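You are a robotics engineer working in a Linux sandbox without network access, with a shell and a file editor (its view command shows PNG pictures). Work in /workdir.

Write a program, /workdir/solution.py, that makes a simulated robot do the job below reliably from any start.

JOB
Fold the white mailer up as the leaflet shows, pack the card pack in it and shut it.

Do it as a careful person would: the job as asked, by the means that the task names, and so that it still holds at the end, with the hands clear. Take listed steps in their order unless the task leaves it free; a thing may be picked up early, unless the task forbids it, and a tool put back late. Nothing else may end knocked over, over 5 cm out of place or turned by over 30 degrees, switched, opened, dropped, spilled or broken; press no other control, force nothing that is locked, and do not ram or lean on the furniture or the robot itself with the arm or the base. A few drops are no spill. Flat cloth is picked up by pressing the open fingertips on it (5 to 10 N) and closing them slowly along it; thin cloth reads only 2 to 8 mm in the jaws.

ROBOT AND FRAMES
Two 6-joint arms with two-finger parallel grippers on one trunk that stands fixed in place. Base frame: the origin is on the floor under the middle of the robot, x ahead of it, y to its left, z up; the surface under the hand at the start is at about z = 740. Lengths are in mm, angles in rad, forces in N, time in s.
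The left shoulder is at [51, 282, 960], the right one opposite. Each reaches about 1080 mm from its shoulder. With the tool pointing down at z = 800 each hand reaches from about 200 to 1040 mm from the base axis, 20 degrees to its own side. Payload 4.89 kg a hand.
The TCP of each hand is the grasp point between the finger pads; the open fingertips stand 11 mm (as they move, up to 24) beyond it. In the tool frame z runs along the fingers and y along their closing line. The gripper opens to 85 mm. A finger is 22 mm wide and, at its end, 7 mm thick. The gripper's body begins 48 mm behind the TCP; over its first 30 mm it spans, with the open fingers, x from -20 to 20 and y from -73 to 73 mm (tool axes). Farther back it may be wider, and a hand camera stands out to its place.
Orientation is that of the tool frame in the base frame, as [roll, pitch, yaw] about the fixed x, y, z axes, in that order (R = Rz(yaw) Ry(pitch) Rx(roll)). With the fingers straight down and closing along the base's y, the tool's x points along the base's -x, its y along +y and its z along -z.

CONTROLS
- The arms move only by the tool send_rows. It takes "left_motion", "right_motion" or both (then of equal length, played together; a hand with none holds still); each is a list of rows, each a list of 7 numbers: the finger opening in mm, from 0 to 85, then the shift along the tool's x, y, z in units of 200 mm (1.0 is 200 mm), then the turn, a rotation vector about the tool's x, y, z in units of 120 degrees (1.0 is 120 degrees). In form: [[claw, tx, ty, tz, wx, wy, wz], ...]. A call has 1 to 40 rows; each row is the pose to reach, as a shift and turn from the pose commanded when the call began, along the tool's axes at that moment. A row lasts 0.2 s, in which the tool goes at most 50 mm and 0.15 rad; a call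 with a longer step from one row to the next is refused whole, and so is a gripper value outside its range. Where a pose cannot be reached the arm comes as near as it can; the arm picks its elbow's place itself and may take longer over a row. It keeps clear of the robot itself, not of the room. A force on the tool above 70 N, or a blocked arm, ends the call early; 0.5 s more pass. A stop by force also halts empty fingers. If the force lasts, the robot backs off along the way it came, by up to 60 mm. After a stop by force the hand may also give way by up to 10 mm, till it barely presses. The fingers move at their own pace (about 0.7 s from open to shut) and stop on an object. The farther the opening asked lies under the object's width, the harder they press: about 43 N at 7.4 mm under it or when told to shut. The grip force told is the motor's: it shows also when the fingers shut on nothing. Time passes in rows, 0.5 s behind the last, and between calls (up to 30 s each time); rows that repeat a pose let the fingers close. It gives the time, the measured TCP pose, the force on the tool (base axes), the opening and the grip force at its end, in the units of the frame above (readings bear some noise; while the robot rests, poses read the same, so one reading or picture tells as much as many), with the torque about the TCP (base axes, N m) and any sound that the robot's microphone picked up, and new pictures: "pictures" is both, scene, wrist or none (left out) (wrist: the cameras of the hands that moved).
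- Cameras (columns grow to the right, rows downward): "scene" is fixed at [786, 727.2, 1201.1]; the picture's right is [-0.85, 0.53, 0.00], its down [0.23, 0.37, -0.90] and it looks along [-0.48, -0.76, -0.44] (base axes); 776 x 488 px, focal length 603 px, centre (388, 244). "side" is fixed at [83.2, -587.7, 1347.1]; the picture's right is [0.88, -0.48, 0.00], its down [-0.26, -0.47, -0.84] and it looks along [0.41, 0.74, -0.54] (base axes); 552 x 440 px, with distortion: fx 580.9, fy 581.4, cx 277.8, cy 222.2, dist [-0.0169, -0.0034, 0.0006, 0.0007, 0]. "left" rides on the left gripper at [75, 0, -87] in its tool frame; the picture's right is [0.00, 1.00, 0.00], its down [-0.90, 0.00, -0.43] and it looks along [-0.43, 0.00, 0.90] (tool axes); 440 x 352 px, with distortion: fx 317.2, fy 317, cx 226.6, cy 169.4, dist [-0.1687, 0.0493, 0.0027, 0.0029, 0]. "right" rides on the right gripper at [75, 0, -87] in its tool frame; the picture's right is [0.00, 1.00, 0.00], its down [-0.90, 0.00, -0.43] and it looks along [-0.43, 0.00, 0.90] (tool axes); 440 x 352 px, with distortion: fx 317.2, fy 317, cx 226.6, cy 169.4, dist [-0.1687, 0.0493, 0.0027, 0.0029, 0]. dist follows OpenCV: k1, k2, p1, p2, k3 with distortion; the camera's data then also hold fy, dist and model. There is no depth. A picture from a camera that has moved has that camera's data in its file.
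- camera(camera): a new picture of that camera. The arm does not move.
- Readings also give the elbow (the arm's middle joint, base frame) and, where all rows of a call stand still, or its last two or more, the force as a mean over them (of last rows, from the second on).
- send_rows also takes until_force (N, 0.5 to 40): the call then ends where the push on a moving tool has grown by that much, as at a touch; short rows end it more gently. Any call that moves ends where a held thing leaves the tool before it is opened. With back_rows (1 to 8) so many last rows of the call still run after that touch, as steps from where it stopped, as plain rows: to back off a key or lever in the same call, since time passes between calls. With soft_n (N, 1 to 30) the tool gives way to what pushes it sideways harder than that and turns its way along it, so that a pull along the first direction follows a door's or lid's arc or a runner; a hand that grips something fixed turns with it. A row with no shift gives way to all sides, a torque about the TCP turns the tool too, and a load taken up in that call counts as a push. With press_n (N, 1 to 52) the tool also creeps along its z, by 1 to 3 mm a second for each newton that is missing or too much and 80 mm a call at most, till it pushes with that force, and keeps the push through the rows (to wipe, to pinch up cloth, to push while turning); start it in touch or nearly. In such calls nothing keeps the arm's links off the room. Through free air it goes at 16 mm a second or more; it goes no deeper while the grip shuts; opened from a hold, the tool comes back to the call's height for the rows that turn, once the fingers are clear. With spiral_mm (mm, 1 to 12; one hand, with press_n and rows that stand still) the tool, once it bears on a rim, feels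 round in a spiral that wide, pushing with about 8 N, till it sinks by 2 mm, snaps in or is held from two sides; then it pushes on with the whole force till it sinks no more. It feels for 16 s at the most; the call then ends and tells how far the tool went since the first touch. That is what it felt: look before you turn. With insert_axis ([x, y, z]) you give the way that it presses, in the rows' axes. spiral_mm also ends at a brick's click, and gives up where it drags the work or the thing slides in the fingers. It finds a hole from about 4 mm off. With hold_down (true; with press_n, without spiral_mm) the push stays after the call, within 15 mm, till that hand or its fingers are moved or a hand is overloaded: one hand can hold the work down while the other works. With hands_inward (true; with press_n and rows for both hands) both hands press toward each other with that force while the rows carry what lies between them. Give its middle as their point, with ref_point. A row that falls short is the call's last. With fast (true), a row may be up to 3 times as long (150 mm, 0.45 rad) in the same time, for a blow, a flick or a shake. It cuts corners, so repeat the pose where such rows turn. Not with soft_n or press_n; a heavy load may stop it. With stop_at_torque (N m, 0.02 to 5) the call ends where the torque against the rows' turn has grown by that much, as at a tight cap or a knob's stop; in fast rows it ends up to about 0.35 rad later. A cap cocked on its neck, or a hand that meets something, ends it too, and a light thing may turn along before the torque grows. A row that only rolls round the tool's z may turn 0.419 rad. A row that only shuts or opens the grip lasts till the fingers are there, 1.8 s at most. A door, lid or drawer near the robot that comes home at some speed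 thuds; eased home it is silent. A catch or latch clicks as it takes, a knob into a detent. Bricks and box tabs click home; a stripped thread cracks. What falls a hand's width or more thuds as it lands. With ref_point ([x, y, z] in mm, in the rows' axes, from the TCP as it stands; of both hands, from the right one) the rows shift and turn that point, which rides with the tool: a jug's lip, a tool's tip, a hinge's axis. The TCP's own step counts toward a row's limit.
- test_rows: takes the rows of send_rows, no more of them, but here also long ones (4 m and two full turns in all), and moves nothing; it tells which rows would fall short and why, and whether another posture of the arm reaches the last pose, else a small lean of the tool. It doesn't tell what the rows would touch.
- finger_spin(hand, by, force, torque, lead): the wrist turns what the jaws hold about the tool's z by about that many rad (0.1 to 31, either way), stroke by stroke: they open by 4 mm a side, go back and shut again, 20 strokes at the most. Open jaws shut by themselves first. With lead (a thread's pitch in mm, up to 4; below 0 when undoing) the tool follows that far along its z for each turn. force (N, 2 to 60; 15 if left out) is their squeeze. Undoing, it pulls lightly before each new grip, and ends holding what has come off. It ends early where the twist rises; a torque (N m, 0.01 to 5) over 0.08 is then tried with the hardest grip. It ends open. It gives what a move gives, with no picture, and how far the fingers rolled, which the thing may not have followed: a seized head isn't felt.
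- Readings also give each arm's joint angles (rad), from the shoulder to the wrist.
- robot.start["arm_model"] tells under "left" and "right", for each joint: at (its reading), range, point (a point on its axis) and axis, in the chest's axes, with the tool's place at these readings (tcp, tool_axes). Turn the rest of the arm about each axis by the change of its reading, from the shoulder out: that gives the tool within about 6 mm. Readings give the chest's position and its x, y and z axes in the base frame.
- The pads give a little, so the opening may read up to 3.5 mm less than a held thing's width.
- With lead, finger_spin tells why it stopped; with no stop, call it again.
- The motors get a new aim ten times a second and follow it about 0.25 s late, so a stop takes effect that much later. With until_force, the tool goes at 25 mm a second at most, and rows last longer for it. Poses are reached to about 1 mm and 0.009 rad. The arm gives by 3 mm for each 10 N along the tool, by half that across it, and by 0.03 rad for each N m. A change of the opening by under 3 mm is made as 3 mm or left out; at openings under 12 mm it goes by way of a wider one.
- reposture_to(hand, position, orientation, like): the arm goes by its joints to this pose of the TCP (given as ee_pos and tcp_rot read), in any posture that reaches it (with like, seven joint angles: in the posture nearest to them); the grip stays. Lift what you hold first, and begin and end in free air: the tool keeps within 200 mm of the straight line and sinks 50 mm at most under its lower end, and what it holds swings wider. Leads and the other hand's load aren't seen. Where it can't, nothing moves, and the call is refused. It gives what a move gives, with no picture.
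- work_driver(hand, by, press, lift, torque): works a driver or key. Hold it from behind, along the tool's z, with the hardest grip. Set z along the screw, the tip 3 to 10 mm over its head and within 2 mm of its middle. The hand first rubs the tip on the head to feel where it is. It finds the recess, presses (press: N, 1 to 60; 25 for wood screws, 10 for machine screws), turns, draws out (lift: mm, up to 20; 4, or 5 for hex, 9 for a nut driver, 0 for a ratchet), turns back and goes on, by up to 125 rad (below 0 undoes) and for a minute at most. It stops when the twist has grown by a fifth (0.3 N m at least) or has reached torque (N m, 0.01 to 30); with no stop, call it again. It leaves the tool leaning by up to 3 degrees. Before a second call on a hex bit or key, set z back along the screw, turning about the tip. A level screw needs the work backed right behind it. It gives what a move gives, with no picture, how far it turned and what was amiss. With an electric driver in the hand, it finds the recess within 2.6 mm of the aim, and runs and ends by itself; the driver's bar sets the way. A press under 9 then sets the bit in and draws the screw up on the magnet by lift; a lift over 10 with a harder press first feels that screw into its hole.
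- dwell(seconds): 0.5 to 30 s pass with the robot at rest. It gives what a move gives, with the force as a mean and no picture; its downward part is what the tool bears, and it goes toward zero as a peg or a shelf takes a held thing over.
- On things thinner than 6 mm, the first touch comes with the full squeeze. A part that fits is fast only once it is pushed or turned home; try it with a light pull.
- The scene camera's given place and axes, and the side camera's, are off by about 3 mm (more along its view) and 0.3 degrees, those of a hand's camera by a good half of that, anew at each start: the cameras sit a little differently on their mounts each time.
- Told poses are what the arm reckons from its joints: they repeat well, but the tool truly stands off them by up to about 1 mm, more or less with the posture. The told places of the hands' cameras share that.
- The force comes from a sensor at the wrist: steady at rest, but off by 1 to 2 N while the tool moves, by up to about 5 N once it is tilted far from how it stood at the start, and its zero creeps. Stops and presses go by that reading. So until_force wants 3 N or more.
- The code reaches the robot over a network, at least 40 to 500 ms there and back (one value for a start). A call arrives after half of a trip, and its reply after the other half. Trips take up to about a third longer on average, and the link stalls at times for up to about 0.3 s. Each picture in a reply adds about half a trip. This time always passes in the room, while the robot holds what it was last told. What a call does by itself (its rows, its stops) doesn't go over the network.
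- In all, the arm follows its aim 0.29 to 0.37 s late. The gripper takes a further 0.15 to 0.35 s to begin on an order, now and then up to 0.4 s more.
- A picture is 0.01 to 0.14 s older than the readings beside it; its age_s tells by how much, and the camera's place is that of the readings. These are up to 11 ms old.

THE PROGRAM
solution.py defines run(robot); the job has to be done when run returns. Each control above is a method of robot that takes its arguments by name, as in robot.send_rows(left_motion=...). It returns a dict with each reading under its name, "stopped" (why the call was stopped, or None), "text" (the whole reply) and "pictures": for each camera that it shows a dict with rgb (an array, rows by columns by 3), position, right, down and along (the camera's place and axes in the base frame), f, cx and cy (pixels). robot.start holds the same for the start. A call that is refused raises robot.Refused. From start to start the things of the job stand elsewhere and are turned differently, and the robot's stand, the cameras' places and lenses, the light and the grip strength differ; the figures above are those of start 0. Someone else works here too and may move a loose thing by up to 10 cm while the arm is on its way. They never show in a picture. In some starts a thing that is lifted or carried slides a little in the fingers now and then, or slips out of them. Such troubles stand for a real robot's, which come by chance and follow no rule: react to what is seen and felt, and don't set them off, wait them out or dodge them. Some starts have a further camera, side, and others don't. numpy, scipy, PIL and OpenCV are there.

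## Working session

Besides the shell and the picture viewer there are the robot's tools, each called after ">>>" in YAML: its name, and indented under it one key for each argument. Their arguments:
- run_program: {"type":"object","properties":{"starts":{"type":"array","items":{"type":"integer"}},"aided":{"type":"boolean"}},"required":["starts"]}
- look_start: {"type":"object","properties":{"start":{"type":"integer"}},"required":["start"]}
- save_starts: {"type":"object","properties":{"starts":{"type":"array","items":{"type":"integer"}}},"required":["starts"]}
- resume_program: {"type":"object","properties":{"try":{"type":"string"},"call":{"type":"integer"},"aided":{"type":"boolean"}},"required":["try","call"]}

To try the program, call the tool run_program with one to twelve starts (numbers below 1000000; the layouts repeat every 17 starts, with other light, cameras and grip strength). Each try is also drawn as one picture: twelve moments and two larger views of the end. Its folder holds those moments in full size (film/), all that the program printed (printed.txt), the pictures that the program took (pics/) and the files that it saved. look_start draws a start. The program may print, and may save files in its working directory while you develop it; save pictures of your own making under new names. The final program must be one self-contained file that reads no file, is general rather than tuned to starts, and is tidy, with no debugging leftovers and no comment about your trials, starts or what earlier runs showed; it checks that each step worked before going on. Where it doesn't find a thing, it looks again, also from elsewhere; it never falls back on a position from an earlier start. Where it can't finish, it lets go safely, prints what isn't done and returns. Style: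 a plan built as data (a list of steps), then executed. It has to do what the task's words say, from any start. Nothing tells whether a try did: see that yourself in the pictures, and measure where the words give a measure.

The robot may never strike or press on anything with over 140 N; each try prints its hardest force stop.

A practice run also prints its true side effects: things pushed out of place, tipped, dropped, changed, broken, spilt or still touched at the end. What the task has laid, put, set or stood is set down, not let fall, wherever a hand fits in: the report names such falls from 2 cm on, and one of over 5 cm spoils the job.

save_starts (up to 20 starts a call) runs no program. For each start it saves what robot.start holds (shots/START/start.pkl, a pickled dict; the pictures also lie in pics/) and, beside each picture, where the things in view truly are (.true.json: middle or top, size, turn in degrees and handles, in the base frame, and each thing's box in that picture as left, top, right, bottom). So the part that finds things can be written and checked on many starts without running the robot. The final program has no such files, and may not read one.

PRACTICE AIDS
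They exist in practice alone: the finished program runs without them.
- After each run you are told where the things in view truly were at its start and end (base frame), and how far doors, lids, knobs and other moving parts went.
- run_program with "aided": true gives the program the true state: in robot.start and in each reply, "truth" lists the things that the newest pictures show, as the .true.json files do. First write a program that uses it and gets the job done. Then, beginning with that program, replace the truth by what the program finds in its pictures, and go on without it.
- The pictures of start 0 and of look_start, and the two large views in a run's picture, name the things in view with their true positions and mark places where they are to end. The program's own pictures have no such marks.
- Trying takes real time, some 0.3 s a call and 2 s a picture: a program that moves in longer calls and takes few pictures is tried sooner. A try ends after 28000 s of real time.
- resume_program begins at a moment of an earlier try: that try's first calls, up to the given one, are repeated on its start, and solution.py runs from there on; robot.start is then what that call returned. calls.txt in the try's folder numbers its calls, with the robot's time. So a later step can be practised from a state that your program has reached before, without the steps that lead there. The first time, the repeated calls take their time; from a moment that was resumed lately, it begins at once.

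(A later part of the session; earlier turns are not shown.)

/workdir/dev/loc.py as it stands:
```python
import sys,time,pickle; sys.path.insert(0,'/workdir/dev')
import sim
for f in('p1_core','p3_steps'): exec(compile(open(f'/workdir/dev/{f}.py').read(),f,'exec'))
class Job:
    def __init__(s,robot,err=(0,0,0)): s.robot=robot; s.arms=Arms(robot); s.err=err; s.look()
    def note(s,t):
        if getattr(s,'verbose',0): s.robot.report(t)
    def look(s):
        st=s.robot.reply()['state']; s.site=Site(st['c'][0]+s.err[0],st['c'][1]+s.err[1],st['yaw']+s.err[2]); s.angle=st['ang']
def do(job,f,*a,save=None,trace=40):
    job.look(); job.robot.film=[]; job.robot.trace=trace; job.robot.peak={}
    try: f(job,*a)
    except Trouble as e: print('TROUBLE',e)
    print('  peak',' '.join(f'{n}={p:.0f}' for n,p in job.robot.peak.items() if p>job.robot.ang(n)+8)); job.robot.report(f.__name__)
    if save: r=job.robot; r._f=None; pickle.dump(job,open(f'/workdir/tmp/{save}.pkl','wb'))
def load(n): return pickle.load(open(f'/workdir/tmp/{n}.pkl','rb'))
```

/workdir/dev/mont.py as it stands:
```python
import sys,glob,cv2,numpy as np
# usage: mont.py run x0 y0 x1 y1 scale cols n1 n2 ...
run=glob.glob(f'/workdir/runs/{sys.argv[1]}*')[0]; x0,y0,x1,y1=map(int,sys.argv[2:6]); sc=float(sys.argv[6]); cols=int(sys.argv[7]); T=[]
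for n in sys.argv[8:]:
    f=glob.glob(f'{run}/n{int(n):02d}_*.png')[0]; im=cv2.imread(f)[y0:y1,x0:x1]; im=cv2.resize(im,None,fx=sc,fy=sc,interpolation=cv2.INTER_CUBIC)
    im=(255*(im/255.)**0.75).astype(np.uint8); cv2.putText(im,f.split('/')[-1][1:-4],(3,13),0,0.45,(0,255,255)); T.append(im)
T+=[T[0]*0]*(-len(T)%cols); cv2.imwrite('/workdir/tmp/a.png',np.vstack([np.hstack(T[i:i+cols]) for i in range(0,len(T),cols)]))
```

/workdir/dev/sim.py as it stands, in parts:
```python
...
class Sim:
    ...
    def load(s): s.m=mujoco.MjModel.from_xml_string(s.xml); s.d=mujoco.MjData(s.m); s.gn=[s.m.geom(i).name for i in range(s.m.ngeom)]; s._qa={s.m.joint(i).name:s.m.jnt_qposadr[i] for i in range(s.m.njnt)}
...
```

```bash
cd /workdir; cat dev/sim.py; cat tmp/t1.py; ls runs; tail -30 solution.py
```

```text
"""Local stand-in for the robot: floating grippers and a creasing blank (design aid only)."""
import numpy as np, mujoco, cv2, copy, pickle
from scipy.spatial.transform import Rotation as Rot
from scipy.spatial import ConvexHull
def rect(a,b,c,d): return [(a,c),(b,c),(b,d),(a,d)]
PAN=[('base',None,None,None,rect(-51,51,-85.8,85.8),0),
 ('F','base',(-51,0),(-1,0),rect(-98,-51,-83.4,83.4),167),('B','base',(51,0),(1,0),rect(51,98.1,-83.4,83.4),167),
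 ('Lid','B',(98.1,0),(1,0),rect(98.1,197.7,-77.5,77.5),155),
 ('T','Lid',(197.7,0),(1,0),[(197.7,-73.5),(217,-73.5),(233,-67),(239.5,-51),(239.5,51),(233,67),(217,73.5),(197.7,73.5)],147)]
for n,s in(('l',1),('r',-1)):
    M=lambda P,f=1:[(f*u,s*v) for u,v in P]
    ear=[(52.8,83.4),(52.8,126.5),(57,130),(81,130),(95,105),(96.5,83.4)]
    PAN+=[(n+'fe','F',(-75,s*83.4),(0,s),M(ear,-1),44),(n+'be','B',(75,s*83.4),(0,s),M(ear),44),
     (n+'W','Lid',(150,s*77.5),(0,s),M([(100.5,77.5),(103,88),(111,97),(124,107),(142,116.5),(179,116.5),(192,77.5)]),91),
     (n+'O','base',(0,s*85.8),(0,s),M(rect(-51,51,85.8,132.8)),102),(n+'T',n+'O',(0,s*132.8),(0,s),M(rect(-49,49,132.8,137.8)),100),
     (n+'I',n+'T',(0,s*137.8),(0,s),M([(-48.5,137.8),(48.5,137.8),(45.5,183),(-45.5,183)]),97)]
def ext(g): return float(np.interp(g,[0,20,40,55,70,85],[24.2,24.1,22.7,20.3,16.6,11.2]))
def S(a,k=1e-3): return ' '.join('%.6g'%x for x in np.ravel(a)*k)
def boxv(x,y,z): return [(a,b,c) for a in x for b in y for c in z]
class Refused(Exception): pass
class Sim:
    Refused=Refused
    def __init__(s,c=(360,130),yaw=0,pack=(420,-160,20),mu=0.5,mupad=1.0,leaf=605,ang={}):
        assets=[];s.verts={}
        def mesh(name,V,extra=''):
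            assets.append(f'<mesh name="{name}" vertex="{S(V)}"/>'); return f'<geom name="{name}" type="mesh" mesh="{name}" {extra}/>'
        def body(name):
            _,par,hp,n,poly,L=[p for p in PAN if p[0]==name][0]
            V=[(u,v,z) for u,v in poly for z in(-.75,.75)]
            x=f'<body name="{name}" pos="{S([c[0],c[1],740.76]) if par is None else "0 0 0"}" euler="0 0 {yaw if par is None else 0}">'
            if par is None: x+='<freejoint name="box"/>'
            else: x+=f'<joint name="{name}" pos="{S([*hp,0])}" axis="{n[1]} {-n[0]} 0" stiffness="{0.143*L/167}" damping="{0.002*L/167}" armature="4e-6"/>'
            x+=mesh(name,V,f'density="310" friction="{mu}"')
            return x+''.join(body(p[0]) for p in PAN if p[1]==name)+'</body>'
        def hand(h):
            G=f'condim="4" friction="{mupad} 0.008" priority="1" mass="0.01" contype="2" conaffinity="1"'; Hd='friction="0.5" mass="0.01" contype="2" conaffinity="1"'
            x=f'<body name="{h}" gravcomp="1"><inertial pos="0 0 0" mass="1" diaginertia="0.004 0.004 0.004"/>'
            for i,a in enumerate(('1 0 0','0 1 0','0 0 1')): x+=f'<joint name="{h}{i}" type="slide" axis="{a}" stiffness="3300" damping="120"/>'
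            x+=f'<joint name="{h}b" type="ball" stiffness="33" damping="0.8"/>'
            cyl=lambda r,z0,z1:[(r*np.cos(a),r*np.sin(a),z) for a in np.arange(12)*np.pi/6 for z in(z0,z1)]
            x+=mesh(h+'_palm',boxv((-19,19),(-38,38),(-98,-48)),Hd)+mesh(h+'_body',cyl(39,-200,-98),Hd)+mesh(h+'_wrist',cyl(50,-300,-200),Hd)
            x+=mesh(h+'_cam',boxv((38,93),(-16,16),(-112,-74)),Hd)+mesh(h+'_aux',boxv((-55,-30),(-20,20),(-122,-85)),Hd)
            for f,q in(('a',1),('b',-1)):
                x+=f'<body name="{h}{f}" gravcomp="1"><joint name="{h}{f}y" type="slide" axis="0 {q} 0" stiffness="6000" damping="80" armature="0.1"/><joint name="{h}{f}z" type="slide" axis="0 0 1" stiffness="60000" damping="150" armature="0.1"/>'
                x+=mesh(h+f+'_pad',boxv((-11,11),(0,q*6.5),(-37.5,-2.5))+boxv((-8.5,8.5),(0,q*6.5),(0,)),G)+mesh(h+f+'_back',boxv((-9,9),(q*1.5,q*12.5),(-42,-6)),Hd)+'</body>'
                x+=f'<body name="{h}{f}k" gravcomp="1"><joint name="{h}{f}k" type="slide" axis="0 {q} 0" stiffness="50000" damping="150" armature="0.1"/>'
                x+=mesh(h+f+'_kn',boxv((-13,13),(q*10,q*30),(-23,))+boxv((-13,13),(q*10,q*14),(-16,))+boxv((-19,19),(q*10,q*63),(-64,-76)),Hd)+'</body>'
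            return x+'</body>'
        w=body('base')+hand('left')+hand('right')
        w+=f'<body name="pack" pos="{S([pack[0],pack[1],752])}" euler="0 0 {pack[2]}"><freejoint/>'+mesh('pack',boxv((-46,46),(-28,28),(-12,12)),'mass="0.09" friction="0.5"')+'</body>'
        w+=mesh('beam',boxv((-60,170),(-540,540),(737,797)),'')+mesh('leaflet',boxv((leaf,leaf+2),(-80,340),(740,))+boxv((leaf+193,leaf+195),(-80,340),(1005,)),'')
        xml=f'''<mujoco><option timestep="0.001" integrator="implicitfast" cone="elliptic" impratio="100"><flag multiccd="enable"/></option><default><geom solref="0.003 1" solimp="0.99 0.999 0.0005"/></default>
        <asset>{''.join(assets)}</asset><worldbody><geom name="table" type="plane" size="2 2 .1" pos="0 0 .74" friction="{mu}"/>{w}</worldbody>
        <contact><exclude body1="lO" body2="lI"/><exclude body1="rO" body2="rI"/></contact></mujoco>'''
        s.xml=xml; s.load()
        s.H=[p[0] for p in PAN[1:]]; s.rest={n:0. for n in s.H}; s.anch={n:0. for n in s.H}; s.dirn={n:0 for n in s.H}; s.latched=set()
        for n,a in ang.items(): s.rest[n]=a; s.anch[n]=a/0.6+11.7; s.d.qpos[s.qa(n)]=np.radians(a)
        for n in 'lr':
            if ang.get(n+'I',0)>=89: s.latched.add(n)
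        D=np.diag([-1.,1,-1]); s.cmd={'left':[np.array([553,252,1047.]),D,85.],'right':[np.array([546,-131,1017.]),D,85.]}
        s.aim={h:list(v) for h,v in s.cmd.items()}; s.t=0; s.film=[]; s.hits={}; s.F={h:np.zeros(3) for h in s.cmd}; s.trace=None; s.peak={}; s.fmax=0; s.near={}
        for h in s.cmd: s.drive(h,True)
        s.tick(); s.start=s.reply()
    def load(s): s.m=mujoco.MjModel.from_xml_string(s.xml); s.d=mujoco.MjData(s.m); s.gn=[s.m.geom(i).name for i in range(s.m.ngeom)]; s._qa={s.m.joint(i).name:s.m.jnt_qposadr[i] for i in range(s.m.njnt)}
    def __getstate__(s): d=dict(s.__dict__); d['m']=None; d['d']=(s.d.qpos.copy(),s.d.qvel.copy(),s.m.qpos_spring.copy()); d['film']=[]; return d
    def __setstate__(s,d): s.__dict__=d; q,v,sp=d['d']; s.load(); s.d.qpos[:]=q; s.d.qvel[:]=v; s.m.qpos_spring[:]=sp; mujoco.mj_forward(s.m,s.d)
    def qa(s,n): return s._qa[n]
    def ang(s,n): return float(np.degrees(s.d.qpos[s.qa(n)]))
    def drive(s,h,jump=False):
        p,R,g=s.aim[h]; a=s.qa(h+'0'); q=s.m.qpos_spring
        q[a:a+3]=p/1000; mujoco.mju_mat2Quat(q[a+3:a+7],np.ravel(R))
        for f in 'ab':
            y=max(g,s.width(h)-7.4) if not jump else g
            q[s.qa(h+f+'y')]=y/2000; q[s.qa(h+f+'z')]=ext(s.width(h) if not jump else g)/1000; q[s.qa(h+f+'k')]=max(g,0)*0.14/1000
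        if jump: s.d.qpos[a:a+13]=q[a:a+13]
    def width(s,h): return 1000*(s.d.qpos[s.qa(h+'ay')]+s.d.qpos[s.qa(h+'by')])
    def tick(s):
        for h in s.cmd:
            p,R,g=s.cmd[h]; a=s.aim[h]; k=0.08
            a[0]=a[0]+k*(p-a[0]); u,_,vt=np.linalg.svd(a[1]+k*(R-a[1])); a[1]=u@vt; a[2]+=np.clip(g-a[2],-1.2,1.2); s.drive(h)
        for n in s.H:
            th=s.ang(n); r=s.rest[n]
            s.anch[n]=max(s.anch[n],abs(th),11.7); up=0.4*s.anch[n]+7; s.rest[n]=min(max(r,th-up),th+max(11.7,0.38*up))
            s.peak[n]=max(s.peak.get(n,0),th); s.m.qpos_spring[s.qa(n)]=np.radians(s.rest[n])
        for n in 'lr':
            if s.ang(n+'O')>84 and s.ang(n+'O')+s.ang(n+'T')+s.ang(n+'I')>266: s.latched.add(n)
            if n in s.latched:
                for k in 'OTI': j=s.m.joint(n+k); j.stiffness=3; j.damping=0.02; s.m.qpos_spring[s.qa(n+k)]=np.pi/2
        mujoco.mj_step(s.m,s.d,10); s.t+=0.01
        f=np.zeros(6); F={h:np.zeros(3) for h in s.cmd}
        con=s.d.contact; g=con.geom
        for i in np.nonzero((s.m.geom_contype[g]==2).any(1))[0] if len(g) else []:
            a,b=s.gn[g[i,0]],s.gn[g[i,1]]; mujoco.mj_contactForce(s.m,s.d,i,f); w=con.frame[i].reshape(3,3).T@f[:3]
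            if s.m.geom_contype[g[i,0]]==2: a,b=b,a; w=-w
            F['left' if b[0]=='l' else 'right']+=w; k=b.replace('left','L').replace('right','R')+'>'+a; s.hits[k]=max(s.hits.get(k,0),f[0])
        for h in F: s.F[h]=0.7*s.F[h]+0.3*F[h]; s.fmax=max(s.fmax,np.linalg.norm(s.F[h]))
        if int(round(s.t*100))%20==0:
            X=s.d.geom_xpos; L=[i for i,n in enumerate(s.gn) if n.startswith('left')]; Rr=[i for i,n in enumerate(s.gn) if n.startswith('right')]; O=[s.gn.index('beam'),s.gn.index('leaflet')]
            for tag,A,B in(('hh',L,Rr),('room',L+Rr,O)):
                for i in A:
                    for j in B:
                        if np.linalg.norm(X[i]-X[j])<s.m.geom_rbound[i]+s.m.geom_rbound[j]+0.04:
                            d=1000*mujoco.mj_geomDistance(s.m,s.d,i,j,0.04,None)
                            if d!=0 and d<s.near.get(tag,(39,))[0]: s.near[tag]=(round(d),s.gn[i],s.gn[j],round(s.t,1))
        if s.trace and int(round(s.t*100))%s.trace==0: s.snap()
    def pose(s,h): b=s.d.body(h); return b.xpos*1000,b.xmat.reshape(3,3).copy()
    def reply(s,stopped=None,**k):
        r=dict(t=round(s.t,2),stopped=stopped,text='',pictures={})
        for h in s.cmd:
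            p,R=s.pose(h); r[h+'_ee_pos']=list(p); r[h+'_tcp_rot']=list(Rot.from_matrix(R).as_euler('xyz')); r[h+'_contact_force']=list(s.F[h].round(1)); r[h+'_width']=round(max(0,s.width(h)),1); r[h+'_finger_force']=0
        b=s.d.body('base'); R=b.xmat.reshape(3,3); k=s.d.body('pack'); Q=k.xmat.reshape(3,3)
        r['state']=dict(c=b.xpos*1000,yaw=np.degrees(np.arctan2(R[1,0],R[0,0])),tilt=np.degrees(np.arccos(min(1,R[2,2]))),ang={n:s.ang(n) for n in s.H},pack=(k.xpos*1000,np.degrees(np.arctan2(Q[1,0],Q[0,0]))))
        return r
    def send_rows(s,left_motion=None,right_motion=None,pictures=None,until_force=None,press_n=None,hold_down=None,insert_axis=None,**kw):
        M={h:m for h,m in(('left',left_motion),('right',right_motion)) if m}; P0={h:list(s.cmd[h]) for h in M}; F0={h:s.F[h].copy() for h in M}; stopped=None; creep={h:0. for h in M}
        for i in range(len(next(iter(M.values())))):
            A={h:list(s.cmd[h]) for h in M}; T={}; n=20
            for h in M:
                r=np.array(M[h][i]); p,R,_=P0[h]; T[h]=(p+R@r[1:4]*200,R@Rot.from_rotvec(r[4:7]*2*np.pi/3).as_matrix(),r[0] if r[0]>0 else -7.4*(s.width(h)>0.3))
                if press_n: A[h][0]=A[h][0]-creep[h]*(R@np.array(insert_axis or [0,0,1.]))
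                d=np.linalg.norm(T[h][0]-A[h][0]); assert d<=50.1,d
                if until_force: n=max(n,int(d/25*100))
            for j in range(1,n+1):
                for h in M:
                    u=j/n; p=A[h][0]+u*(T[h][0]-A[h][0])
                    if press_n:
                        ax=P0[h][1]@np.array(insert_axis or [0,0,1.]); creep[h]+=0.01*np.clip((press_n+s.F[h]@ax)*0.8,-20,20); p=p+creep[h]*ax
                    s.cmd[h]=[p,A[h][1]+u*(T[h][1]-A[h][1]) if j<n else T[h][1],T[h][2]]
                s.tick()
                for h in M:
                    if until_force and np.linalg.norm(s.F[h]-F0[h])>until_force: stopped='the push grew by as much as was asked, row %d'%(i+1)
                    if np.linalg.norm(s.F[h])>70: stopped='force above 70 N, row %d'%(i+1)
                if stopped: break
            if stopped:
                for h in M: p,R=s.pose(h); s.cmd[h]=[p,R,s.cmd[h][2]]
                break
        for j in range(60): s.tick()
        return s.reply(stopped)
    def dwell(s,seconds):
        for j in range(int(min(seconds,1)*100)): s.tick()
        return s.reply()
    def camera(s,camera): return s.reply()
    def snap(s,tag=''): s.film.append((f'{s.t:.1f} {tag}',s.d.geom_xpos.copy(),s.d.geom_xmat.copy()))
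    def report(s,tag=''):
        st=s.reply()['state']
        print(f"[{tag}] t={s.t:.0f} c={st['c'][:2].round(1)} yaw={st['yaw']:.1f} tilt={st['tilt']:.0f} |",' '.join(f'{n}={a:.0f}' for n,a in st['ang'].items() if abs(a)>=2),'| latched',*s.latched)
        h={k:v for k,v in s.hits.items() if v>0.05}
        if h: print('     hits',' '.join(f'{k}:{v:.1f}' for k,v in h.items()))
        if s.near: print('     near',s.near)
        s.hits={}; s.near={}
    def faces(s):
        if not hasattr(s,'_f') or s._f is None:
            s._f={}
            for g in range(s.m.ngeom):
                k=s.m.geom_dataid[g]
                if k<0: continue
                V=s.m.mesh_vert[s.m.mesh_vertadr[k]:][:s.m.mesh_vertnum[k]].astype(float)*1000; H=ConvexHull(V); E=np.unique(H.equations.round(3),axis=0)
                s._f[g]=(V,[(e[:3],np.nonzero(np.abs(V@e[:3]+e[3])<0.25)[0]) for e in E])
        return s._f
    def draw(s,frame,view,centre,scale=1.0,size=(400,300)):
        az,el=np.radians(view); e=np.array([np.cos(el)*np.cos(az),np.cos(el)*np.sin(az),np.sin(el)]); r=np.array([-np.sin(az),np.cos(az),0]); C=np.array([r,-np.cross(e,r),e])
        W,H=size; img=np.full((H,W,3),(150,130,110),np.uint8); zb=np.full((H,W),-1e9); tag,X,Rm=frame
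        for g,(V,FF) in s.faces().items():
            R=Rm[g].reshape(3,3); P=((V@R.T+X[g]*1000)-centre)@C.T*scale+[W/2,H/2,0]; n=s.gn[g]
            col=np.array((90,90,230) if n.startswith('left') else (90,200,90) if n.startswith('right') else (120,120,120) if n in('beam','leaflet') else (200,150,0) if n=='pack' else (255,255,255))
            for nn,ix in FF:
                N=C@R@nn
                if N[2]<1e-3 or len(ix)<3: continue
                hull=cv2.convexHull(np.round(P[ix,:2]).astype(np.int32)); x,y,w,h=cv2.boundingRect(hull); x0,y0,x1,y1=max(x,0),max(y,0),min(x+w,W),min(y+h,H)
                if x0>=x1 or y0>=y1: continue
                m=np.zeros((y1-y0,x1-x0),np.uint8); cv2.fillConvexPoly(m,hull-[x0,y0],1); cv2.polylines(m,[hull-[x0,y0]],True,2)
                yy,xx=np.mgrid[y0:y1,x0:x1]; p=P[ix[0]]; z=np.clip(p[2]-(N[0]*(xx-p[0])+N[1]*(yy-p[1]))/N[2],P[ix,2].min(),P[ix,2].max()); k=(m>0)&(z>zb[y0:y1,x0:x1])
                zb[y0:y1,x0:x1][k]=z[k]; sh=0.6+0.4*abs(N@[.35,-.5,.79]); img[y0:y1,x0:x1][k]=np.where((m[k]==2)[:,None],col*0.35,col*sh)
        cv2.putText(img,tag,(3,12),0,0.4,(0,255,255)); return img
    def sheet(s,path,views=((-120,25),),centre=(380,130,800),scale=1.0,n=12,cols=4,size=(320,240)):
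        fr=s.film if len(s.film)<=n else [s.film[int(i)] for i in np.linspace(0,len(s.film)-1,n)]
        T=[s.draw(f,v,np.array(centre,float),scale,size) for f in fr for v in views]; T+=[T[0]*0]*(-len(T)%cols)
        cv2.imwrite(path,np.vstack([np.hstack(T[i:i+cols]) for i in range(0,len(T),cols)]))
exec(open('dev/loc.py').read())
job=Job(sim.Sim(mupad=0.8)); park(job,LEFT,RIGHT)
do(job,start_front); do(job,crease_back,save='cb'); do(job,crease_walls,save='cf'); job.robot.sheet('tmp/b.png',views=((-100,15),),centre=(400,100,820),scale=0.7,n=20,cols=5,size=(280,200))
do(job,fold_ears,RIGHT);do(job,fold_ears,LEFT,save='ears')
002_start0
003_start0
004_start0
005_start0
006_start13
007_start13
008_start13
009_start13
010_start13
011_start13
012_start13
013_start13
014_start13
015_start13
016_start13
017_start13
018_start13
019_start13
020_start13
021_start13
022_start13
023_start13
024_start13
025_start13
026_start13
027_start13
028_start13
029_start13
030_start13
031_start13
032_start13

SHORT={'front wall':'F','back wall':'B','lid':'Lid','tuck flap':'T','left lid wing':'lW','right lid wing':'rW','left front ear':'lfe','right front ear':'rfe','left back ear':'lbe','right back ear':'rbe','left outer wall':'lO','right outer wall':'rO','left wall top':'lT','right wall top':'rT','left inner wall':'lI','right inner wall':'rI'}
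def truth(r):
    t=r.get('truth',[]); t=t if isinstance(t,list) else t['things']
    return {x['name'].replace('white mailer ',''):x for x in t}
class Job:
    def __init__(s,robot,cam='side'): s.robot=robot; s.arms=Arms(robot); s.angle={n:0 for n in SHORT.values()}; s.cam=cam; s.site=None; s.n=0
    def see(s,tag):
        r=s.robot.camera(camera=s.cam); T=truth(r); m=T.get('white mailer',{}); s.T=T; s.n+=1
        cv2.imwrite(f'n{s.n:02d}_{tag}.png',r['pictures'][s.cam]['rgb'][:,:,::-1])
        s.angle.update({SHORT[n]:T[n]['now'] for n in SHORT if n in T})
        import re as _re
        snd=[l for l in s.arms.heard.split('\n') if l.strip() and not _re.match(r'(t:|left_|right_|chest|left joints|right joints)',l)]; snd=[l[:150] for l in dict.fromkeys(snd) if 'as much as was asked' not in l]; s.arms.heard=''
        print(f"[{s.n} {tag}] t={s.arms.reply['t']:.0f}",m.get('centre'),m.get('yaw',0)+90,' '.join(f"{SHORT[n]}={T[n]['now']:.0f}" for n in SHORT if n in T and abs(T[n]['now'])>=1.5),'F',*[s.arms.force(h).round().astype(int) for h in HAND],'w',*[round(s.arms.width(h)) for h in HAND],*snd)
        return T
    def note(s,t): s.see(t)
    def look(s,tag='look'):
        T=s.see(tag); m=T['white mailer']; yaw=m['yaw']+90
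        if 'front wall' in T: a=T['front wall']['axis']; y2=np.degrees(np.arctan2(-a[0],a[1])); yaw=(yaw+y2)/2 if abs(wrap(y2-yaw))<2 else yaw
        s.site=Site(m['centre'][0],m['centre'][1],wrap(yaw))
def play(robot,steps,cam='side'):
    job=Job(robot,cam); job.look()
    for f,*a in steps:
        try: f(job,*a)
        except Trouble as e: print('TROUBLE',f.__name__,e); job.see('trouble'); return job
        job.look(f.__name__)
    return job

def run(robot):
    play(robot,[(roll_side,RIGHT,True),(roll_side,LEFT)])
```

```bash
cd /workdir; cat runs/030_start13/printed.txt | cut -c1-330; echo; cat runs/032_start13/printed.txt | cut -c1-330; ls runs/030_start13
```

```text
[1 look] t=96 [444.0, 173.0, 741.0] -2.0  F [0 0 0] [0 0 0] w 0 50
[2 over] t=127 [439.0, 173.0, 741.0] -4.0 F=46 B=147 lbe=-13 rbe=-13 lT=2 F [-4  0 35] [ 3 -3  3] w 31 0
[3 back] t=138 [439.0, 174.0, 741.0] -4.0 F=46 B=87 lT=2 F [-1 -1 33] [0 0 1] w 31 0
[4 over] t=161 [443.0, 174.0, 741.0] -3.0 F=155 B=87 lfe=-37 rfe=-37 lT=3 F [ 0  2 36] [-3  0  5] w 31 0
[5 front] t=166 [443.0, 174.0, 741.0] -3.0 F=93 B=87 lfe=-18 rfe=-18 lT=3 F [ 0  2 36] [ 0 -1  0] w 31 0
[6 crease_walls] t=172 [442.0, 174.0, 741.0] -3.0 lfe=-18 rfe=-18 F [0 0 0] [ 0 -1  0] w 30 0 stopped in row 3 (left hand): the held thing left the tool; the commanded pose is now the measured onet: 172.1
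[7 ear] t=189 [441.0, 173.0, 741.0] -3.0 F=90 B=86 lfe=-18 rfe=161 F [-1  1  1] [ 3 -1  2] w 2 0
[8 ear] t=203 [442.0, 174.0, 741.0] -3.0 F=90 B=80 lfe=-18 rfe=85 rbe=154 F [0 0 1] [ 3 -2  1] w 2 0
[9 fold_ears] t=214 [441.0, 173.0, 741.0] -3.0 lfe=-18 rfe=85 rbe=81 F [0 0 0] [0 0 0] w 34 0
[10 ear] t=231 [440.0, 174.0, 741.0] -3.0 F=90 B=80 lfe=162 rfe=85 rbe=81 F [-1  1  1] [ 1 -2  1] w 0 2
[11 ear] t=245 [440.0, 173.0, 741.0] -3.0 F=90 B=81 lfe=85 rfe=85 lbe=156 rbe=81 F [0 1 2] [ 2 -2  1] w 0 2
[12 fold_ears] t=256 [440.0, 174.0, 741.0] -3.0 lfe=85 rfe=85 lbe=82 rbe=81 F [0 0 0] [0 0 0] w 0 34
[13 under] t=273 [440.0, 175.0, 751.0] -3.0 F=90 B=81 lfe=85 rfe=85 lbe=82 rbe=81 lO=6 rO=9 rT=5 rI=4 F [0 0 0] [ 2 -2  1] w 2 0
[14 raised] t=282 [440.0, 174.0, 741.0] -3.0 F=90 B=81 lfe=85 rfe=86 lbe=82 rbe=81 rO=43 F [0 0 1] [ 2 -1  2] w 2 0
[15 up] t=290 [440.0, 175.0, 741.0] -3.0 F=90 B=80 lfe=85 rfe=90 lbe=82 rbe=90 rO=91 rT=33 rI=25 F [0 2 0] [ 4 -2  1] w 2 48
[16 rolled] t=295 [441.0, 175.0, 745.0] -3.0 F=92 B=83 lfe=85 rfe=90 lbe=82 rbe=90 rO=90 rT=72 rI=107 F [0 3 2] [ 0 -3 -2] w 2 7
[17 squeezed] t=298 [440.0, 174.0, 744.0] -3.0 F=92 B=83 lfe=85 rfe=90 lbe=82 rbe=90 rO=90 rT=73 rI=108 F [1 2 1] [-1 -2  0] w 2 6
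[18 stroked] t=301 [440.0, 175.0, 741.0] -3.0 F=90 B=83 lfe=85 rfe=90 lbe=82 rbe=90 rO=90 rT=76 rI=104 F [ 0  2 -2] [ 0 -2  6] w 2 6
[19 touch] t=308 [440.0, 175.0, 741.0] -3.0 F=90 B=83 lfe=85 rfe=90 lbe=82 rbe=89 rO=90 rT=81 rI=98 F [0 0 1] [ 0 -2  2] w 2 0
[20 pressed] t=310 [440.0, 175.0, 741.0] -3.0 F=90 B=83 lfe=85 rfe=90 lbe=82 rbe=90 rO=90 rT=83 rI=96 F [0 0 0] [ 0 -2  7] w 2 0
[21 roll_side] t=318 [440.0, 175.0, 741.0] -3.0 lfe=85 rfe=89 lbe=82 rbe=89 rO=89 rT=83 rI=96 F [0 0 0] [ 0 -2  0] w 34 0
[22 under] t=335 [441.0, 173.0, 751.0] -3.0 F=90 B=83 lfe=85 rfe=89 lbe=82 rbe=89 lO=8 rO=89 lT=4 rT=82 lI=4 rI=97 F [0 1 1] [ 3 -2  2] w 0 2
[23 raised] t=344 [440.0, 174.0, 741.0] -3.0 F=90 B=83 lfe=86 rfe=89 lbe=82 rbe=89 lO=43 rO=89 rT=82 rI=97 F [0 1 1] [ 2 -1  2] w 0 2
[24 up] t=352 [440.0, 173.0, 741.0] -3.0 F=90 B=83 lfe=90 rfe=89 lbe=90 rbe=89 lO=90 rO=89 lT=33 rT=82 lI=24 rI=97 F [0 1 2] [ 2 -3  1] w 48 2
[25 rolled] t=358 [441.0, 174.0, 745.0] -3.0 F=92 B=84 lfe=90 rfe=90 lbe=89 rbe=89 lO=90 rO=89 lT=77 rT=82 lI=103 rI=97 F [-1  0 -1] [4 0 2] w 7 2 stopped in row 20 (left hand): the held thing left the tool; the commanded pose is now the measured onet: 358.3
[26 squeezed] t=361 [441.0, 174.0, 744.0] -3.0 F=91 B=84 lfe=90 rfe=89 lbe=89 rbe=89 lO=90 rO=89 lT=78 rT=82 lI=102 rI=97 F [-2 -3  1] [4 2 1] w 7 2
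[27 stroked] t=364 [440.0, 174.0, 741.0] -3.0 F=90 B=84 lfe=89 rfe=89 lbe=89 rbe=89 lO=90 rO=89 lT=83 rT=82 lI=97 rI=97 F [ 0 -4  6] [ 2  1 -2] w 6 2
[28 touch] t=372 [440.0, 173.0, 741.0] -3.0 F=90 lfe=89 rfe=89 lbe=89 rbe=89 lO=89 rO=89 lT=88 rT=82 lI=91 rI=97 F [0 0 0] [ 2 -1  1] w 0 2 heard: click
[29 pressed] t=373 [440.0, 173.0, 741.0] -3.0 F=90 lfe=89 rfe=89 lbe=89 rbe=89 lO=90 rO=89 lT=88 rT=82 lI=91 rI=97 F [-2  0  8] [ 2 -1  0] w 0 2
[30 roll_side] t=381 [440.0, 173.0, 741.0] -3.0 lfe=89 rfe=89 lbe=89 rbe=89 lO=89 rO=89 lT=88 rT=82 lI=91 rI=97 F [ 0 -1  0] [0 0 0] w 0 34

[1 look] t=216 [446.0, 173.0, 741.0] -1.0 lfe=85 rfe=84 lbe=82 rbe=82 F [0 0 0] [0 1 0] w 0 34
[2 under] t=233 [444.0, 174.0, 751.0] -1.0 F=89 B=80 lfe=84 rfe=84 lbe=81 rbe=82 lO=7 rO=9 rT=4 rI=4 F [1 0 1] [ 4 -1  1] w 2 0
[3 raised] t=242 [445.0, 173.0, 741.0] -1.0 F=89 B=80 lfe=84 rfe=85 lbe=81 rbe=82 rO=43 F [0 1 1] [2 0 0] w 2 0
[4 nudged] t=251 [442.0, 173.0, 741.0] -2.0 F=89 B=92 lfe=84 rfe=86 lbe=81 rbe=88 rO=42 F [-1  1  0] [ 4 -2  1] w 2 0
[5 square] t=254 [443.0, 173.0, 741.0] -2.0 F=89 B=86 lfe=84 rfe=85 lbe=81 rbe=82 F [0 0 0] [ 3 -2  0] w 2 0
[6 up] t=261 [443.0, 174.0, 741.0] -1.0 F=89 B=82 lfe=84 rfe=89 lbe=81 rbe=89 rO=87 rT=-3 rI=3 F [0 2 1] [ 5 -4  4] w 2 49
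[7 rolled] t=267 [443.0, 174.0, 741.0] -2.0 F=89 B=82 lfe=84 rfe=89 lbe=81 rbe=88 rO=80 rT=4 rI=59 F [-1  1  0] [ 0 -2  6] w 2 38
[8 squeezed] t=268 [443.0, 174.0, 741.0] -2.0 F=89 B=82 lfe=84 rfe=89 lbe=81 rbe=87 rO=78 rT=6 rI=60 F [0 2 1] [ 0 -3  9] w 2 38
[9 stroked] t=272 [443.0, 174.0, 741.0] -1.0 F=89 B=82 lfe=84 rfe=88 lbe=81 rbe=86 rO=74 rI=90 F [0 2 1] [-1 -5 10] w 2 48
[10 touch] t=285 [444.0, 177.0, 742.0] -1.0 F=89 B=81 lfe=84 rfe=87 lbe=81 rbe=82 rO=57 rT=12 rI=59 F [1 4 2] [-2 -9 13] w 2 12 stopped in row 2 (right hand): the held thing left the tool; the commanded pose is now the measured onet: 281.6
[11 pressed] t=286 [444.0, 177.0, 742.0] 0.0 F=89 B=81 lfe=84 rfe=87 lbe=81 rbe=82 rO=57 rT=14 rI=58 F [1 5 2] [ -3 -13  19] w 2 12
[12 roll_side] t=296 [428.0, 126.0, 741.0] -1.0 F=88 rfe=85 rbe=82 rO=46 rI=27 F [ 0 -1 -1] [ 0 -1  0] w 34 0 stopped in row 6 (right hand): the held thing left the tool; the commanded pose is now the measured onet: 296.4
[13 under] t=313 [428.0, 125.0, 751.0] -1.0 F=89 B=80 lfe=84 rfe=86 lbe=81 rbe=82 lO=8 rO=46 lT=4 lI=4 rI=27 F [1 1 0] [ 3 -1  2] w 0 2
[14 raised] t=322 [428.0, 127.0, 741.0] -1.0 F=89 B=79 lfe=85 rfe=86 lbe=82 rbe=82 lO=43 rO=46 rI=27 F [0 0 0] [ 2 -1  1] w 0 2
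[15 up] t=330 [428.0, 126.0, 741.0] -1.0 F=89 B=79 lfe=90 rfe=86 lbe=91 rbe=82 lO=91 rO=46 lT=33 lI=25 rI=27 F [0 1 2] [ 2 -3  1] w 48 2
[16 rolled] t=335 [429.0, 127.0, 748.0] -1.0 F=92 B=81 lfe=90 rfe=88 lbe=90 rbe=82 lO=90 rO=46 lT=66 lI=113 rI=27 F [ 1  3 -5] [ 2 -5  6] w 7 2
[17 squeezed] t=338 [429.0, 127.0, 747.0] -1.0 F=92 B=81 lfe=90 rfe=88 lbe=90 rbe=82 lO=90 rO=46 lT=64 lI=115 rI=27 F [ 0  0 -4] [ 3 -3  4] w 7 2
[18 stroked] t=341 [428.0, 126.0, 741.0] -1.0 F=89 B=82 lfe=90 rfe=86 lbe=90 rbe=82 lO=90 rO=46 lT=64 lI=116 rI=27 F [0 2 7] [ 3 -2  1] w 6 2
[19 touch] t=348 [428.0, 126.0, 741.0] -1.0 F=89 lfe=85 rfe=86 lbe=82 rbe=82 lO=34 rO=46 lT=41 lI=81 rI=27 F [ 1 -1  0] [ 1 -2  1] w 0 2
[20 pressed] t=350 [428.0, 126.0, 741.0] -1.0 F=89 lfe=85 rfe=86 lbe=82 rbe=82 lO=34 rO=46 lT=41 lI=82 rI=27 F [-1  0  7] [ 2 -2  1] w 0 2
[21 roll_side] t=358 [428.0, 126.0, 741.0] -1.0 lfe=85 rfe=86 lbe=82 rbe=82 lO=40 rO=46 lT=35 lI=68 rI=27 F [0 0 1] [ 0 -1  0] w 0 34 stopped in row 2 (left hand): the held thing left the tool; the commanded pose is now the measured onet: 352.3
calls.txt
film
film.png
n01_look.png
n02_over.png
n03_back.png
n04_over.png
n05_front.png
n06_crease_walls.png
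n07_ear.png
n08_ear.png
n09_fold_ears.png
n10_ear.png
n11_ear.png
n12_fold_ears.png
n13_under.png
n14_raised.png
n15_up.png
n16_rolled.png
n17_squeezed.png
n18_stroked.png
n19_touch.png
n20_pressed.png
n21_roll_side.png
n22_under.png
n23_raised.png
n24_up.png
n25_rolled.png
n26_squeezed.png
n27_stroked.png
n28_touch.png
n29_pressed.png
n30_roll_side.png
pics
printed.txt
solution.py
```

View /workdir/start0/pics/000_scene.png

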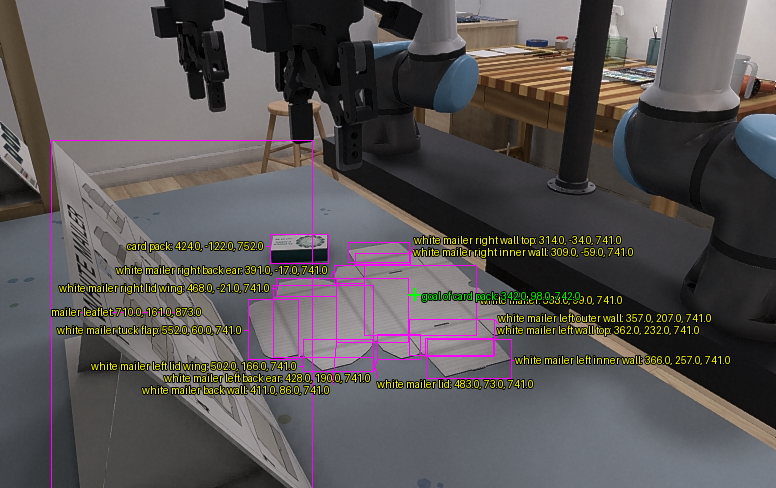

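```bash
cd /workdir; python3 dev/mont.py 030 60 60 500 420 1.3 2 12 15 21 30; tail -5 runs/030_start13/calls.txt | cut -c1-200; ls runs/030_start13/pics | tail -3; cat runs/030_start13/pics/*true.json 2>/dev/null | head -5
```

```text
153 374.9 s send_rows
154 376.6 s send_rows
155 377.9 s send_rows
156 381.4 s send_rows
157 381.7 s camera
189_side.png
194_side.json
194_side.png
```

View /workdir/tmp/a.png

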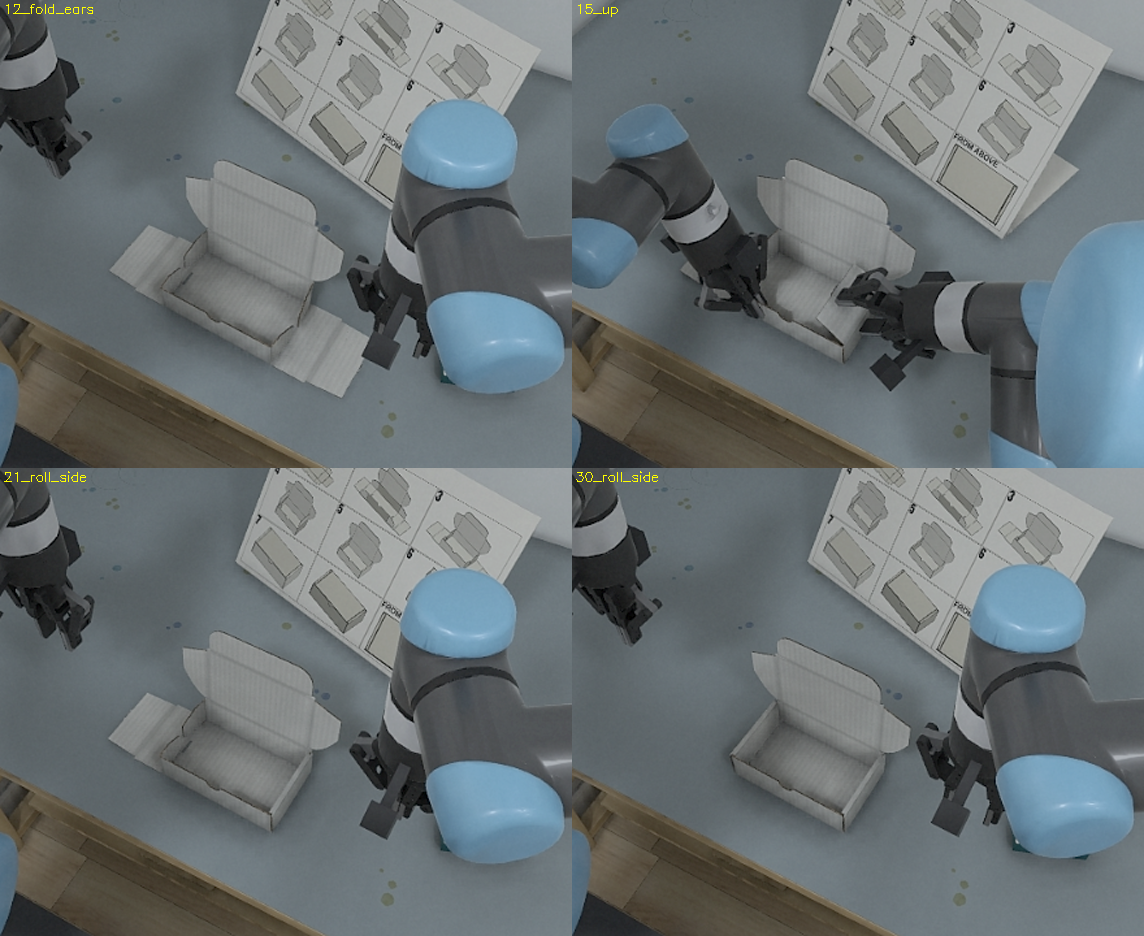

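```bash
cd /workdir; ls shots/13 shots/13/pics; python3 - <<'E'
import json,glob
for f in glob.glob('shots/13/pics/*side.true.json')[:1]:
    t=json.load(open(f)); t=t if isinstance(t,list) else t['things']
    for x in t:
        if any(k in x['name'] for k in('wing','tuck','pack','lid','leaflet')) or x['name']=='white mailer': print(x)
E
ls tmp | head -60
```

```text
shots/13:
pics
start.pkl

shots/13/pics:
000_left.json
000_left.png
000_left.true.json
000_right.json
000_right.png
000_right.true.json
000_scene.json
000_scene.png
000_scene.true.json
000_side.json
000_side.png
000_side.true.json
{'name': 'white mailer', 'centre': [439.0, 173.0, 741.0], 'size': [171.0, 102.0, 2.0], 'yaw': -93.0, 'tilt': 0, 'foot_top_z': [740.0, 742.0], 'box': [185, 254, 299, 342]}
{'name': 'card pack', 'centre': [502.0, -143.0, 752.0], 'size': [92.0, 56.0, 24.0], 'yaw': -71.0, 'tilt': 0, 'foot_top_z': [740.0, 764.0], 'box': [399, 317, 460, 362]}
{'name': 'white mailer right lid wing', 'centre': [584.0, 71.0, 741.0], 'handles': [[594.0, 57.0, 741.0]], 'moves': 'turns', 'axis': [-1.0, 0.05, 0.0], 'pivot': [582.0, 88.0, 741.0], 'now': 0.0, 'shut_open': [90.0, 0.0], 'box': [308, 236, 347, 274]}
{'name': 'mailer leaflet', 'centre': [818.0, 147.0, 873.0], 'size': [420.0, 193.0, 265.0], 'yaw': -109.0, 'tilt': 0, 'foot_top_z': [740.0, 1005.0], 'box': [241, -3, 450, 244]}
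{'name': 'white mailer tuck flap', 'centre': [657.0, 162.0, 741.0], 'handles': [[669.0, 161.0, 741.0]], 'moves': 'turns', 'axis': [-0.05, -1.0, 0.0], 'pivot': [636.0, 163.0, 741.0], 'now': -0.0, 'shut_open': [90.0, 0.0], 'box': [265, 193, 336, 233]}
{'name': 'white mailer lid', 'centre': [586.0, 166.0, 741.0], 'moves': 'turns', 'axis': [-0.05, -1.0, 0.0], 'pivot': [537.0, 168.0, 741.0], 'now': -0.0, 'shut_open': [90.0, 0.0], 'box': [235, 203, 333, 273]}
{'name': 'white mailer left lid wing', 'centre': [593.0, 260.0, 741.0], 'handles': [[605.0, 273.0, 741.0]], 'moves': 'turns', 'axis': [1.0, -0.05, 0.0], 'pivot': [590.0, 243.0, 741.0], 'now': 0.0, 'shut_open': [90.0, 0.0], 'box': [230, 201, 261, 237]}
a.png
all_scene.png
all_side.png
b.png
back.pkl
cb.pkl
cf.pkl
ears.pkl
front.pkl
r.pkl
t1.py
tray.pkl
x.py
```

```bash
cd /workdir; python3 - <<'E'
import cv2
im=cv2.imread('runs/030_start13/n21_roll_side.png')[0:260,220:500]
cv2.imwrite('tmp/a.png',cv2.resize(im,None,fx=3.5,fy=3.5,interpolation=cv2.INTER_CUBIC))
E
```

```text
(no output)
```

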